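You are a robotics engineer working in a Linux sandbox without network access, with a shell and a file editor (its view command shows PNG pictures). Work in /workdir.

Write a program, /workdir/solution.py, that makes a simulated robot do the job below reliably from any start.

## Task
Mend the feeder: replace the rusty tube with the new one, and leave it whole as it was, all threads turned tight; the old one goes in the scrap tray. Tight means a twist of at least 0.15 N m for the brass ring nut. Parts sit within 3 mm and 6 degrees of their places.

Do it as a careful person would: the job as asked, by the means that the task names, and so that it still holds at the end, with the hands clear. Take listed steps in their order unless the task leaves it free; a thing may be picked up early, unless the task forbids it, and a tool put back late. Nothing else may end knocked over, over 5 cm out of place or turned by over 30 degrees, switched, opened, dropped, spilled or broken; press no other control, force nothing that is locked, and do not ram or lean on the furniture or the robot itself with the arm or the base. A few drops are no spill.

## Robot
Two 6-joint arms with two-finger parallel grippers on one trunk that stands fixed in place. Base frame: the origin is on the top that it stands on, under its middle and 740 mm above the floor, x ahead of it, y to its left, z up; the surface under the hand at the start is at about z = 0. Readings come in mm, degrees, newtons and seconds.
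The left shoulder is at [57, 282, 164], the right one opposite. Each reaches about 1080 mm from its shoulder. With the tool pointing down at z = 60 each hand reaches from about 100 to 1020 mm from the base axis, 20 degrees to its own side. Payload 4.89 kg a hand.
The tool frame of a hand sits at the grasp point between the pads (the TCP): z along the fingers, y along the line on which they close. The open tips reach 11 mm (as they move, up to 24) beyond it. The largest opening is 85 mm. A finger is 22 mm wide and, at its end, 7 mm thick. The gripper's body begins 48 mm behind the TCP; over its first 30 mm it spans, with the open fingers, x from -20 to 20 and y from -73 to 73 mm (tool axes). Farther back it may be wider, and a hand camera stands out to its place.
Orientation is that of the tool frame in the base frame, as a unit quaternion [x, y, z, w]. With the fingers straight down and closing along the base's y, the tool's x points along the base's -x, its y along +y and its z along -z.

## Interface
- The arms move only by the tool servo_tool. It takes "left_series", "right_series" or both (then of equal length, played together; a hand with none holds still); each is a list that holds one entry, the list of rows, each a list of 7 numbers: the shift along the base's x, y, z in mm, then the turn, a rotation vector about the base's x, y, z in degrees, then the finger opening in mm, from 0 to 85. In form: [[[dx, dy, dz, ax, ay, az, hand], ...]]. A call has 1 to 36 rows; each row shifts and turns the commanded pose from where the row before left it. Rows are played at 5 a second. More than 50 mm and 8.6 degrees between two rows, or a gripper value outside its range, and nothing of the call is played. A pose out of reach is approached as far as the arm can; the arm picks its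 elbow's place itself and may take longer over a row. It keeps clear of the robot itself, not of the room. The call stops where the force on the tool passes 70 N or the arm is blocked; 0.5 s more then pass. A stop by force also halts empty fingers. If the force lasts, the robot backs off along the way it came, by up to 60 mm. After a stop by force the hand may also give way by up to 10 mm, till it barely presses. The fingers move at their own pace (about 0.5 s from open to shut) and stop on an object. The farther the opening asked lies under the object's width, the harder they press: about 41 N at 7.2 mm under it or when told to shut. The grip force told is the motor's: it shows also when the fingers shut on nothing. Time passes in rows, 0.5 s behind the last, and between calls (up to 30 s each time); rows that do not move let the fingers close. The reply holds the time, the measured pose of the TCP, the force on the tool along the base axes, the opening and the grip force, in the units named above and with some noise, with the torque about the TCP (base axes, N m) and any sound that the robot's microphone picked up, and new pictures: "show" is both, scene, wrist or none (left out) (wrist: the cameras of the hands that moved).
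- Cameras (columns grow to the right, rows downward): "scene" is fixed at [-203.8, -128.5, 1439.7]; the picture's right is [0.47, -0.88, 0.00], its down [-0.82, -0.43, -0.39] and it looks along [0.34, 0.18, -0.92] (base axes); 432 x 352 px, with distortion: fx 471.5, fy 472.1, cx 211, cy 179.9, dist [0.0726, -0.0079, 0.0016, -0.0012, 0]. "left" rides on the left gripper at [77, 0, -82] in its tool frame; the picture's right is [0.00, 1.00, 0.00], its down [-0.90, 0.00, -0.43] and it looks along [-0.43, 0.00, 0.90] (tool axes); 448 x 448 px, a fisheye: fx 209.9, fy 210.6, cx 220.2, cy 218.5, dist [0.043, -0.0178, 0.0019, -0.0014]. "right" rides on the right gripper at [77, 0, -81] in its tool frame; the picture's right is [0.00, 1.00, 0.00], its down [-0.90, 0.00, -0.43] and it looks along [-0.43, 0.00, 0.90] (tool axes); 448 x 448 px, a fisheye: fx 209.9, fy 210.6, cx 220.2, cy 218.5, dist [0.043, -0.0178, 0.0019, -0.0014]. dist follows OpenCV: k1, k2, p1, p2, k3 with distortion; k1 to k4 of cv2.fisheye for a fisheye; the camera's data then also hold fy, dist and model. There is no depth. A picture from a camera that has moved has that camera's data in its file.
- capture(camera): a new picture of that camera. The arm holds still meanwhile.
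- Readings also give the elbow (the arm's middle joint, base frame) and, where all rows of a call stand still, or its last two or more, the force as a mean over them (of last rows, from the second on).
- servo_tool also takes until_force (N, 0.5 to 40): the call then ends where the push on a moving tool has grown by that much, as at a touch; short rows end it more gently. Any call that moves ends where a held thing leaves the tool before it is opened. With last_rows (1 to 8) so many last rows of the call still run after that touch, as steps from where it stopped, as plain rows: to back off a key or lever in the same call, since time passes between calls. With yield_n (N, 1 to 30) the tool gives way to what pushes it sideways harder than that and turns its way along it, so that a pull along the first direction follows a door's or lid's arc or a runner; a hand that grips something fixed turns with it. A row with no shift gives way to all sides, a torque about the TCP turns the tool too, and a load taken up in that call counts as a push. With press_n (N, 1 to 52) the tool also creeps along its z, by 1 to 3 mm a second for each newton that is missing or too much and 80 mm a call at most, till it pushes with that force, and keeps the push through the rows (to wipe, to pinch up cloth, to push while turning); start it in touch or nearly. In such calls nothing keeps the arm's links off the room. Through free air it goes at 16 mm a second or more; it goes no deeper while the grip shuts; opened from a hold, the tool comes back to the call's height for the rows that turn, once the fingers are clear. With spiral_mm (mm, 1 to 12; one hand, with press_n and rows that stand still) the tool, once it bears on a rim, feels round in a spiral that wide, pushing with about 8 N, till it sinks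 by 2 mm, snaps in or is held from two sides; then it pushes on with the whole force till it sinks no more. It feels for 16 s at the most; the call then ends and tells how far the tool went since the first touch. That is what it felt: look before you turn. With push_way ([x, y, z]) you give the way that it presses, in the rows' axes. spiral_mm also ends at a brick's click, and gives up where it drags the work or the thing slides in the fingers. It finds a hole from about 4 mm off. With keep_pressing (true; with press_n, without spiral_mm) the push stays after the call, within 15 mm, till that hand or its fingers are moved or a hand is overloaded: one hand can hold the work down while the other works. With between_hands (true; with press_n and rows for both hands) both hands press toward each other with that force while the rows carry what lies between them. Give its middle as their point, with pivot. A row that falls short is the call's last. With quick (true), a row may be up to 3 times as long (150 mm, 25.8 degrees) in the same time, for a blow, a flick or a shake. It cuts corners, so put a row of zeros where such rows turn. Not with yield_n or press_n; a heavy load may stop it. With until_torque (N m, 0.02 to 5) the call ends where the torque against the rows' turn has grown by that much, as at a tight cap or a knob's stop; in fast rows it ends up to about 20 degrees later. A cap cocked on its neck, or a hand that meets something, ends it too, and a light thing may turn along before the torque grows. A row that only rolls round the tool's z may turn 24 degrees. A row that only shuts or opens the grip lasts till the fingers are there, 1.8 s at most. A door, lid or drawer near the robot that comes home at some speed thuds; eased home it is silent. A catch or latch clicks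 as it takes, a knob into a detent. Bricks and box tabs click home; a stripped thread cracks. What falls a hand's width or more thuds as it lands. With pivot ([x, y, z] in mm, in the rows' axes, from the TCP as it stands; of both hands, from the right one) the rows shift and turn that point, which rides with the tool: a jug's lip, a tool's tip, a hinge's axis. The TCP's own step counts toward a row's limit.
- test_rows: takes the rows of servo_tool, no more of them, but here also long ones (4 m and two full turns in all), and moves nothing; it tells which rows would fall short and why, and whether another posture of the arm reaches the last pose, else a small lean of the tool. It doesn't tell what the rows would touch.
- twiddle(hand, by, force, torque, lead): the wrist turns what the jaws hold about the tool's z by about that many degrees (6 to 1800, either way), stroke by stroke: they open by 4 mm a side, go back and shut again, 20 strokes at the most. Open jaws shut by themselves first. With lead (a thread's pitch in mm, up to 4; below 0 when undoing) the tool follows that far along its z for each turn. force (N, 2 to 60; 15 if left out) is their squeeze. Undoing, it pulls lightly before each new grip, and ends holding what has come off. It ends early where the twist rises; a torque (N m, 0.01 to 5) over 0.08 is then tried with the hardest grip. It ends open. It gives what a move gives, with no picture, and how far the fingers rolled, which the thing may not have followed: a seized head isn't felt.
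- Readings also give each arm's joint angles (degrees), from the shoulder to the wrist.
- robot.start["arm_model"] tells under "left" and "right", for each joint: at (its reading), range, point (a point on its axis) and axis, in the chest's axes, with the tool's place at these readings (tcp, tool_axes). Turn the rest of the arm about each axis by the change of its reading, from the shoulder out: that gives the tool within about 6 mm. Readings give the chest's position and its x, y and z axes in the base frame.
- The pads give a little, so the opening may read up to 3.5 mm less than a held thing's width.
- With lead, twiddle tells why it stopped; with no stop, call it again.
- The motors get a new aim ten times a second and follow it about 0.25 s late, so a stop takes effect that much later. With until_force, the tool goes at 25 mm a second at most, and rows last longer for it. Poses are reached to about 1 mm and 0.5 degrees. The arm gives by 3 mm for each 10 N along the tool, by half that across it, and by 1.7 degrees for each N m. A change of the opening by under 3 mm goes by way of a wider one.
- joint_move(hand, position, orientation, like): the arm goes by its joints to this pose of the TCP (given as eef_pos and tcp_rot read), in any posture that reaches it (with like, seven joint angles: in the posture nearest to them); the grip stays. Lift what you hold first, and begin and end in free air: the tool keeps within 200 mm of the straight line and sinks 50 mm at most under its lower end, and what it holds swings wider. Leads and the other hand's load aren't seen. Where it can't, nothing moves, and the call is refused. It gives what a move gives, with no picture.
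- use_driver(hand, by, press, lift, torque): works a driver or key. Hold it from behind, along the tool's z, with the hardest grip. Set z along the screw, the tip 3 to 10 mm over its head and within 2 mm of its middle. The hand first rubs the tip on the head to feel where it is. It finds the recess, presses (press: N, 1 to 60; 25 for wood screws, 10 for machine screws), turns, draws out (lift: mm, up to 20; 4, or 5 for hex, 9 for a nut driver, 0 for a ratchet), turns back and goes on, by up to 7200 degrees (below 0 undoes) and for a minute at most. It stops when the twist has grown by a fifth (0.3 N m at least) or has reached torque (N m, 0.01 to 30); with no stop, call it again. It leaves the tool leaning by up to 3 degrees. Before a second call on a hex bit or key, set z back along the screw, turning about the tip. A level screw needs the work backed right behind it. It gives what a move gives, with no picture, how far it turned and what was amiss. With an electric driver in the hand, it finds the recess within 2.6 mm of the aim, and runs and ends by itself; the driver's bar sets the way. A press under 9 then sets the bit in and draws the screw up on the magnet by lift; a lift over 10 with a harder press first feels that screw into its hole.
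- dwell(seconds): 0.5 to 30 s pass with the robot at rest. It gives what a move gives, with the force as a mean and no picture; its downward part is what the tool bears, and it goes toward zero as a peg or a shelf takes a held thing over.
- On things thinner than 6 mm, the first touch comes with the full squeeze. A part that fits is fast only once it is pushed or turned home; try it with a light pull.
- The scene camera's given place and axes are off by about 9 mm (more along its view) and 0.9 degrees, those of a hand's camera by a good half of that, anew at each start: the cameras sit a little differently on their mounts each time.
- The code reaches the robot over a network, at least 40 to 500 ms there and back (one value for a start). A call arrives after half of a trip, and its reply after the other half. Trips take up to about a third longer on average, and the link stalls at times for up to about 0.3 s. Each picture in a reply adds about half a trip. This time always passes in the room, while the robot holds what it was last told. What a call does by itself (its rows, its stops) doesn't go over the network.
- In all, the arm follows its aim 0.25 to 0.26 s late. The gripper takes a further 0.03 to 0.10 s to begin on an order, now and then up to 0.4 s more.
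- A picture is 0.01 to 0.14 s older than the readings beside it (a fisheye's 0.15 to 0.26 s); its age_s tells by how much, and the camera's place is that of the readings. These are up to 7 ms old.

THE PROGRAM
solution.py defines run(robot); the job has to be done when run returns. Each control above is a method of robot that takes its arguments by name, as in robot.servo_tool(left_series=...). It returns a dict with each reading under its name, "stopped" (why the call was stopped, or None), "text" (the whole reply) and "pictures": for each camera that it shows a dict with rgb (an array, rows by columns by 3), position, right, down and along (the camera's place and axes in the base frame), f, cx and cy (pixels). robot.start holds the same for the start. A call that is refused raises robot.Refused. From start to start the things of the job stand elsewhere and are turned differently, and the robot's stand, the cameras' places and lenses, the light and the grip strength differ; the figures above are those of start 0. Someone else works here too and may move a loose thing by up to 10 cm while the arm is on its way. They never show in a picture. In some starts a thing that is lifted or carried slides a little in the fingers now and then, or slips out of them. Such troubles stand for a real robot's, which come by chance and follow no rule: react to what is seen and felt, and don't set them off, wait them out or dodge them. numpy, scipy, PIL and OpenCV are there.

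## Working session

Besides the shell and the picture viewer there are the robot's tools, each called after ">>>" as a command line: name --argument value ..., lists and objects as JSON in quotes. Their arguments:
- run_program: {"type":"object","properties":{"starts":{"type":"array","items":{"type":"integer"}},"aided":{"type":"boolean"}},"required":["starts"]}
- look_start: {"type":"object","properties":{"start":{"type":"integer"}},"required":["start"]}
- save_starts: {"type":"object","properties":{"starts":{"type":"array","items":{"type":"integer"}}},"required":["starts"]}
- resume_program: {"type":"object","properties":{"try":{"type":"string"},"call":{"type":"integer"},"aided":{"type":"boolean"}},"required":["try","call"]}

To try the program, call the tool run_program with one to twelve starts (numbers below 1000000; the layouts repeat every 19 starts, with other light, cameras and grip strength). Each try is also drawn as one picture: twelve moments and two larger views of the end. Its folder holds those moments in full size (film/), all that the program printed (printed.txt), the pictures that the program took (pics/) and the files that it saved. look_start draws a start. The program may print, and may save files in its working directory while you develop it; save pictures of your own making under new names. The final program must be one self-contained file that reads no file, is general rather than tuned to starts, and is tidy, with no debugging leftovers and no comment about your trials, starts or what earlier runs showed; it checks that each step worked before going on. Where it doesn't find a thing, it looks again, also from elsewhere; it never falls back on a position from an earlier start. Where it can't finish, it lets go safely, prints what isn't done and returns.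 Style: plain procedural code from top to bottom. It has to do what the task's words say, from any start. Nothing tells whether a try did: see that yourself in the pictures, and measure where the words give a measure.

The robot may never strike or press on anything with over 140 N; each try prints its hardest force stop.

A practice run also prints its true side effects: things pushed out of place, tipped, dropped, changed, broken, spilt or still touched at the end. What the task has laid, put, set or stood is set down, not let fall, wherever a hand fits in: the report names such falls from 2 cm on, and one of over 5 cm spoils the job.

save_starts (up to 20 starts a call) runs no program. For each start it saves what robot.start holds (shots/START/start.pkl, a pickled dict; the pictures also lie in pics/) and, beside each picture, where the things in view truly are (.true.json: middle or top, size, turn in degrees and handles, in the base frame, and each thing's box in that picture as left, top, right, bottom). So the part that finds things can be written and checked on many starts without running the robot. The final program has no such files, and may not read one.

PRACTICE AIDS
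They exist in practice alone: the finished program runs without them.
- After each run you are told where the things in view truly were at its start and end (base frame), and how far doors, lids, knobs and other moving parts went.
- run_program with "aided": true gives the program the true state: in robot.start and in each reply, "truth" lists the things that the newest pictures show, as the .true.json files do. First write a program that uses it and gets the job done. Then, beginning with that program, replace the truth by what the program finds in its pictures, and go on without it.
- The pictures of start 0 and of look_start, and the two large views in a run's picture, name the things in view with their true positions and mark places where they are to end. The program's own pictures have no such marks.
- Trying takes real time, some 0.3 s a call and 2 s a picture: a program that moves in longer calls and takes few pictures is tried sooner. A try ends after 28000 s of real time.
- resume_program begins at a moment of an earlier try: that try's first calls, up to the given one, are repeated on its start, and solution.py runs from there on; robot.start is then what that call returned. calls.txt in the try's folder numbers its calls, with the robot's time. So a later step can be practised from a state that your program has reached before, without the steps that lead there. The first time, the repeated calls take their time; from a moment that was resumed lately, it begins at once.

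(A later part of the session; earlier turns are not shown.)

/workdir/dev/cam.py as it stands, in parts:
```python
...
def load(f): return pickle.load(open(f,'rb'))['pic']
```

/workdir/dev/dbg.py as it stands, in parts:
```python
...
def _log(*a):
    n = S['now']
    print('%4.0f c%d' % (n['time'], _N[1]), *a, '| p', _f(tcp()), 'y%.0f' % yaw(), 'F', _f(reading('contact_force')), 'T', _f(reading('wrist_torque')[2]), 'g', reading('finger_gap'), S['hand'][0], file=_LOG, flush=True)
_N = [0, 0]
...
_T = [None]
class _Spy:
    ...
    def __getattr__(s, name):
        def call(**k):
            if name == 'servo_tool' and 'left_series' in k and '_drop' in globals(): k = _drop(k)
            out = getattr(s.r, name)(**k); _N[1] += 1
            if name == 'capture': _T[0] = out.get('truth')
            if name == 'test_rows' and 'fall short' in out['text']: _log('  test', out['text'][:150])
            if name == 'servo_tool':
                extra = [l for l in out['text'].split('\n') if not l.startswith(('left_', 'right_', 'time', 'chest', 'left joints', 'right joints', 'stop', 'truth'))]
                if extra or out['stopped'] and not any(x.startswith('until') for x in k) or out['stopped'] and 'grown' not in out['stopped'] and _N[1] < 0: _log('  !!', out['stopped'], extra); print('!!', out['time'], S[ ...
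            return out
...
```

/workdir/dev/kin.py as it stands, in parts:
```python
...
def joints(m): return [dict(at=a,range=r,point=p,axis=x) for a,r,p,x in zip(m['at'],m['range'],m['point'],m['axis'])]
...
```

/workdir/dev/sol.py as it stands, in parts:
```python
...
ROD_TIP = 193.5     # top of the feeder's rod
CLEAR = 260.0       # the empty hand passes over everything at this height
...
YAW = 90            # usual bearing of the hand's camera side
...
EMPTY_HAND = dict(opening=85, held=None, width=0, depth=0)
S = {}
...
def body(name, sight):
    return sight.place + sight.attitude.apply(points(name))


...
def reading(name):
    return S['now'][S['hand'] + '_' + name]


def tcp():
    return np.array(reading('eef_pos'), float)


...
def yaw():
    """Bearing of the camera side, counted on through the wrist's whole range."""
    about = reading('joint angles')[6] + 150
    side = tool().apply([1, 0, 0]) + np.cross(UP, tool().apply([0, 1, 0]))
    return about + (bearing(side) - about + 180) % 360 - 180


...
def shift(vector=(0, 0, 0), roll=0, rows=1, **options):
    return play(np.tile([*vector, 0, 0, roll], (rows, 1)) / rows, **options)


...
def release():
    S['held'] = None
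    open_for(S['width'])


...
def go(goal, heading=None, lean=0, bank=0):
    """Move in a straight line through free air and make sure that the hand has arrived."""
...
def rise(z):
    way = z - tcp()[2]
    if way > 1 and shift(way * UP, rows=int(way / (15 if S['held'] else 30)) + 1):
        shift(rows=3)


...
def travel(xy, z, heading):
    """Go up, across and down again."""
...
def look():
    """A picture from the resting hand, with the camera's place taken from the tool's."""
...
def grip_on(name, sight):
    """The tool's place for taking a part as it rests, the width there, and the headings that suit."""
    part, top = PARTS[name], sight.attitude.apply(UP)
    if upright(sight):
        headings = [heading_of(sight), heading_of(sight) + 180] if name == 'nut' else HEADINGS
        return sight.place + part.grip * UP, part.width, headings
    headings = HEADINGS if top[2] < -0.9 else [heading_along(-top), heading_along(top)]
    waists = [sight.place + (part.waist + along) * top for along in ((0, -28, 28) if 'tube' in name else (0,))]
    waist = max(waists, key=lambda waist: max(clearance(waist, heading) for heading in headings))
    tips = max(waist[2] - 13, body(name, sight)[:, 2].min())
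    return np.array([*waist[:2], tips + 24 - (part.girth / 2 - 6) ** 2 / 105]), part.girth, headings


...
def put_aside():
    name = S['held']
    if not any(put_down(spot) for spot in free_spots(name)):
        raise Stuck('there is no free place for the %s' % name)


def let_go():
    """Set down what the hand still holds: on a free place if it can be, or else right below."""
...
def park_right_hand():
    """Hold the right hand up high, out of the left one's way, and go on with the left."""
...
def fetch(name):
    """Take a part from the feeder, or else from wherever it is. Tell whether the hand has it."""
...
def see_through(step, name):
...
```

```bash
cd /workdir/runs; for d in 018_start15 019_start5; do echo == $d; grep -v "rod tip\|  test\|scan" $d/log.txt | tail -n +2 | sed 's/| p /|/; s/ T [-0-9.]* g / g/' | cut -c1-210 | head -n 28; done; python -c "
import pickle;M=pickle.load(open('/workdir/shots/0/start.pkl','rb'))['arm_model'];print(M['left']['range'],M['left']['axis'][6],M['right']['axis'][6])"
```

```text
== 018_start15
 528 c24 find (roof) -> <0.92 (404.8 19.1 46) h0 u-1.0> |(402.6 18.4 261) y90 F (0.5 -0.3 0.2) g82.4 l
 528 c25 heading_for ((404.8 19.1 51.6) 51.6 (90 50 130 10 170 220 270)) -> 90 |(402.6 18.4 261) y90 F (0.5 -0.3 0.2) g82.4 l
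 539 c28 lower (101.6 4 5) -> False |(405.3 19.9 99.8) y90 F (-0.1 -0.1 0.2) g49.2 l
 540 c31 heading_for ((404.1 19.1 51.6) 51.6 (90 50 130 10 170 220 270)) -> 90 |(405.2 20 99.9) y90 F (1.2 0.1 0.7) g49.2 l
 543 c33 lower (101.6 4 5) -> False |(404.8 18.6 99.9) y90 F (0.6 -0.3 0.3) g49.8 l
 545 c35 lower (81.6 4 5) -> False |(404.3 17.9 80.3) y90 F (0.1 -0.1 -0.6) g49.1 l
 556 c43 lower (51.6 4 3) -> True |(403.7 19.8 52.3) y90 F (-0.2 0.1 1.2) g34.6 l
 558 c45 close_on (roof 25 12) -> True |(403.9 18.7 52.3) y90 F (0.2 0.9 0.6) g24.9 l
 558 c45 grasp (roof <0.89 (404.1 19.1 46) h0 u-1.0>) -> True |(403.9 18.7 52.3) y90 F (0.2 0.9 0.6) g24.9 l
 588 c59 close_on (roof 25 289.5) -> True |(384.1 -255.3 339.6) y180 F (-0.1 -0.6 1) g25.9 r
 600 c66 heading_for ((594.4 21) 57.1 (90 50 130 10 170 220 270)) -> 90 |(385.1 -200.2 339.9) y180 F (0.3 0.1 0.2) g25.9 r
 607 c69   !! None ['right hand out of reach, approached as far as the arm can: row 7 (row 7: joint 6 at its end (1 is at the shoulder); short by 2.0 mm and 8.0 degrees)'] |(384.8 21.5 117.6) y450 F (0.1 -0.4 0
 610 c70   !! None ['right hand out of reach, approached as far as the arm can: row 1 (row 1: joint 6 at its end (1 is at the shoulder); short by 1.0 mm and 8.0 degrees)'] |(385.7 19.1 118) y404 F (0.8 -0.2 0.4
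 611 c71   !! None ['right hand out of reach, approached as far as the arm can: row 1 (row 1: joint 6 at its end (1 is at the shoulder); short by 1.0 mm and 8.0 degrees)'] |(386.1 18.4 118.4) y404 F (-0.7 0.3 0
 612 c72   !! None ['right hand out of reach, approached as far as the arm can: row 1 (row 1: joint 6 at its end (1 is at the shoulder); short by 1.0 mm and 8.0 degrees)'] |(386.6 17.4 118) y404 F (-0.6 0.7 -0.
 613 c72 put_down ((594.4 21)) RAISED Stuck('the hand cannot get to [384.  21. 118.]') |(387.9 16.9 118.8) y404 F (0.3 0.3 -1.1) g25.9 r
 624 c103   !! None ['right hand out of reach, approached as far as the arm can: row 1 (row 1: joint 6 at its end (1 is at the shoulder); short by 15.0 mm and 6.0 degrees)'] |(386.9 17.6 260.8) y403 F (-0.4 1 -
 625 c104   !! None ['right hand out of reach, approached as far as the arm can: row 1 (row 1: joint 6 at its end (1 is at the shoulder); short by 15.0 mm and 6.0 degrees)'] |(388.1 16.5 262.9) y403 F (-0.5 0.1
 626 c105   !! None ['right hand out of reach, approached as far as the arm can: row 1 (row 1: joint 6 at its end (1 is at the shoulder); short by 16.0 mm and 6.0 degrees)'] |(388.8 15 265.4) y403 F (-0.1 -0.9 
 627 c106   !! None ['right hand out of reach, approached as far as the arm can: row 1 (row 1: joint 6 at its end (1 is at the shoulder); short by 15.0 mm and 6.0 degrees)'] |(389 13.5 266.4) y403 F (-0.2 0.5 -
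 628 c107   !! None ['right hand out of reach, approached as far as the arm can: row 1 (row 1: joint 6 at its end (1 is at the shoulder); short by 15.0 mm and 6.0 degrees)'] |(390.4 11.9 269.2) y403 F (-0.1 0.6
 630 c108   !! None ['right hand out of reach, approached as far as the arm can: row 1 (row 1: joint 6 at its end (1 is at the shoulder); short by 15.0 mm and 6.0 degrees)'] |(391.3 9.9 271.1) y402 F (0.1 0.2 1
 630 c108 stand_up (roof <0.89 (404.1 19.1 46) h0 u-1.0>) RAISED Stuck('the hand cannot get to [ 350 -150  950]') |(391.7 9.1 273.2) y402 F (-0.7 -0.1 -0.6) g49.0 r
 630 c108 pick_up (roof) RAISED Stuck('the hand cannot get to [ 350 -150  950]') |(391.7 9.1 273.2) y402 F (-0.7 -0.1 -0.6) g49.0 r
== 019_start5
 720 c18 find (nut) -> <0.57 (373.7 382.6 23) h88 u-0.2> |(374.9 407.2 259.9) y90 F (0.8 0 -1.3) g60.4 l
 720 c19 heading_for ((374.5 410.1 34.9) 34.9 (268.5 88.5)) -> 268.5 |(374.9 407.2 259.9) y90 F (0.8 0 -1.3) g60.4 l
 738 c24 lower (84.9 4 5) -> False |(376.8 409.7 83.4) y268 F (0.5 0.3 -0.5) g57.3 l
 738 c27 heading_for ((374.2 409.9 35) 35 (270 90)) -> 270 |(376.7 409.7 83.4) y268 F (-0.2 -0.2 0.5) g57.3 l
 741 c29 lower (85 4 5) -> False |(373.4 409.4 83.5) y270 F (0.7 0.9 -0.2) g57.3 l
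 743 c31 lower (65 4 5) -> False |(372.1 409.4 65.9) y270 F (-0.7 -0.4 -0.6) g57.3 l
 749 c35 lower (35 4 3) -> False |(374.5 409.4 35.3) y270 F (0.4 0 -0.9) g57.3 l
 754 c42   !! stopped in row 1 (left hand): the force on the tool passed its limit at 70 N (the readings are from after the stop); the commanded pose is now the measured one [] |(373.6 410.4 35.9) y270 F (-0.2 
 755 c42 close_on (nut 33 12) -> True |(373.7 410.3 35.4) y270 F (-0.4 -0.7 2.4) g33.6 l
 755 c42 grasp (nut <0.79 (374.2 382.4 23) h90 u-0.2>) -> True |(373.7 410.3 35.4) y270 F (-0.4 -0.7 2.4) g33.6 l
 789 c56 close_on (nut 6 281.3) -> True |(383.4 -214.4 321.4) y181 F (0.3 -0.2 0.3) g6.1 r
 800 c63 heading_for ((474.4 -25) 47.1 (90 50 130 10 170 220 270)) -> 90 |(383.9 -199.9 340.3) y180 F (-0.6 0.3 0) g6.1 r
 807 c66 put_down ((474.4 -25)) RAISED Slipped() |(386.8 -24.6 108.6) y450 F (-0.4 -0.1 -0.2) g46.1 r
 809 c68   !! None ['right hand out of reach, approached as far as the arm can: row 10 (row 10: joint 6 at its end (1 is at the shoulder); short by 16.0 mm and 7.0 degrees)'] |(386.8 -26.5 260) y450 F (-0.6 0.1
 812 c69   !! None ['right hand out of reach, approached as far as the arm can: row 1 (row 1: joint 6 at its end (1 is at the shoulder); short by 12.0 mm and 5.0 degrees)'] |(381.2 -53.4 394.1) y398 F (0.2 -0.1
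 812 c70   !! None ['right hand out of reach, approached as far as the arm can: row 1 (row 1: joint 6 at its end (1 is at the shoulder); short by 14.0 mm and 6.0 degrees)'] |(381.8 -55.4 396.3) y397 F (-0.8 0.8
 813 c71   !! None ['right hand out of reach, approached as far as the arm can: row 1 (row 1: joint 6 at its end (1 is at the shoulder); short by 13.0 mm and 6.0 degrees)'] |(382.3 -56.6 398.2) y397 F (-0.3 0.1
 814 c72   !! None ['right hand out of reach, approached as far as the arm can: row 1 (row 1: joint 6 at its end (1 is at the shoulder); short by 13.0 mm and 6.0 degrees)'] |(383.3 -57.3 400.1) y397 F (-0.1 0.6
 815 c73   !! None ['right hand out of reach, approached as far as the arm can: row 1 (row 1: joint 6 at its end (1 is at the shoulder); short by 13.0 mm and 6.0 degrees)'] |(383.3 -58.6 402.2) y396 F (0.9 -0.8
 816 c73 stand_up (nut <0.79 (374.2 382.4 23) h90 u-0.2>) RAISED Stuck('the hand cannot get to [ 350 -150  950]') |(384.4 -59.8 404.5) y396 F (0.5 0.1 1.5) g46.1 r
 816 c73 pick_up (nut) RAISED Stuck('the hand cannot get to [ 350 -150  950]') |(384.4 -59.8 404.5) y396 F (0.5 0.1 1.5) g46.1 r
[[-170.0, 170.0], [-95.0, 112.0], [0.0, 0.0], [2.0, 164.0], [-66.0, 273.0], [-170.0, 170.0], [-175.0, 175.0]] [0.0001, 0.0001, 1.0] [0.0002, 0.0001, -1.0]
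```

```bash
cd /workdir/dev; python - <<'E'
s=open('sol.py').read()
def rep(a,b):
    global s
    assert s.count(a)==1,(s.count(a),a)
    s=s.replace(a,b)
rep("    about = reading('joint angles')[6] + 150\n","    joints = reading('joint angles')\n    about = 180 + (joints[6] - joints[0]) * (1 if S['hand'] == 'left' else -1)\n")
rep("body(name, sight)[:, 2].min())\n    return np.array","body(name, sight)[:, 2].min() + 2)\n    return np.array")
open('sol.py','w').write(s)
E
cat > stress.py <<'E'

_PLANS = [{'nut': 4, 'cap': 3}, {'cap': 2, 'roof': 3, 'collar': 3}, {'collar': 2, 'old tube': 3, 'new tube': 3}]
_NAMES = {'nut':'brass ring nut','cap':'red rain cap','roof':'feeder roof','collar':'black collar','new tube':'new tube','old tube':'rusty tube'}
def run(robot):
    seed = int(abs(np.array(robot.start['pictures']['scene']['position'])).sum() * 100)
    rng = np.random.default_rng(seed + _SALT)
    plan = _PLANS[int(robot.start['left_eef_pos'][0] * 10) % 3 if _WHICH is None else _WHICH]
    S.clear()
    S.update(EMPTY_HAND, hand='left', robot=_Spy(robot), now=robot.start, mount=np.zeros(6), seen={}, unsettled={'new tube'})
    park_right_hand(); see_through(find_feeder, 'roof')
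    order = ['nut', 'cap', 'roof', 'collar', 'old tube', 'new tube']
    for name in order[:max(order.index(n) for n in plan) + 1]:
        try:
            if name not in plan:
                see_through(take_off, name); continue
            see_through(fetch, name)
            for k in range(plan[name]):
                d = rng.uniform(45 if 'tube' not in name else 85, 190); lean = rng.choice([0, 0, 85]) if 'tube' not in name else rng.choice([0, 25])
                if lean: d = max(d, 150)
                xy = S['axis'] + (d, rng.uniform(-30, 30))
                z = ROD_TIP + 15 + S['depth'] if not lean else 170 if 'tube' not in name else 190
                try:
                    travel(xy, z, YAW); go(np.array([*xy, z]), YAW, lean)
                except Slipped: pass
                S['unsettled'].add(name); release(); shift(rows=5); rise(CLEAR); go(tcp(), YAW); look()
                t = [t for t in _T[0] if t['name'] == _NAMES[name] and 'centre' in t]
                what = '%s d%.0f l%d -> %s' % (name, d, lean, (np.round(t[0]['centre'] - np.array([*S['axis'], 0])).tolist(), t[0]['tilt']) if t else '?')
                _log('DROP', what); t0 = S['now']['time']; n0 = _N[0]
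                see_through(fetch, name)
                print('ok %s %.0fs' % (what, S['now']['time'] - t0))
            see_through(lambda n: (S['held'] or fetch(n)) and (put_aside() or True), name)
        except Stuck as e:
            print('FAIL', locals().get('what'), 'v%d' % locals().get('n0', 0), e); let_go(); rise(CLEAR); go(tcp(), YAW)
E
(cat sol.py; sed "s/print('!!', out\['time'\], S\['held'\], str(out\['stopped'\])\[:60\], str(extra)\[:90\])/(extra == ['heard: thud'] and not out['stopped']) or print('!!', out['time'], S['held'], str(out['stopped'])[18:70], str(extra)[:90])/" dbg.py; echo "_SALT=0; _WHICH=None"; cat stress.py) > ../solution.py; python -c "import ast;ast.parse(open('../solution.py').read())"; python - <<'E'
import pickle
for st in (100,101,102,104,105,107,108,110,111,2,9,3,10,12,13,14,15,0,1):
    d=pickle.load(open('/workdir/shots/%d/start.pkl'%(st%19),'rb')); print(st,int(d['left_eef_pos'][0]*10)%3,end='; ')
E
```

```text
100 0; 101 0; 102 2; 104 2; 105 0; 107 0; 108 2; 110 2; 111 2; 2 1; 9 2; 3 0; 10 0; 12 0; 13 2; 14 1; 15 2; 0 1; 1 2; 
```

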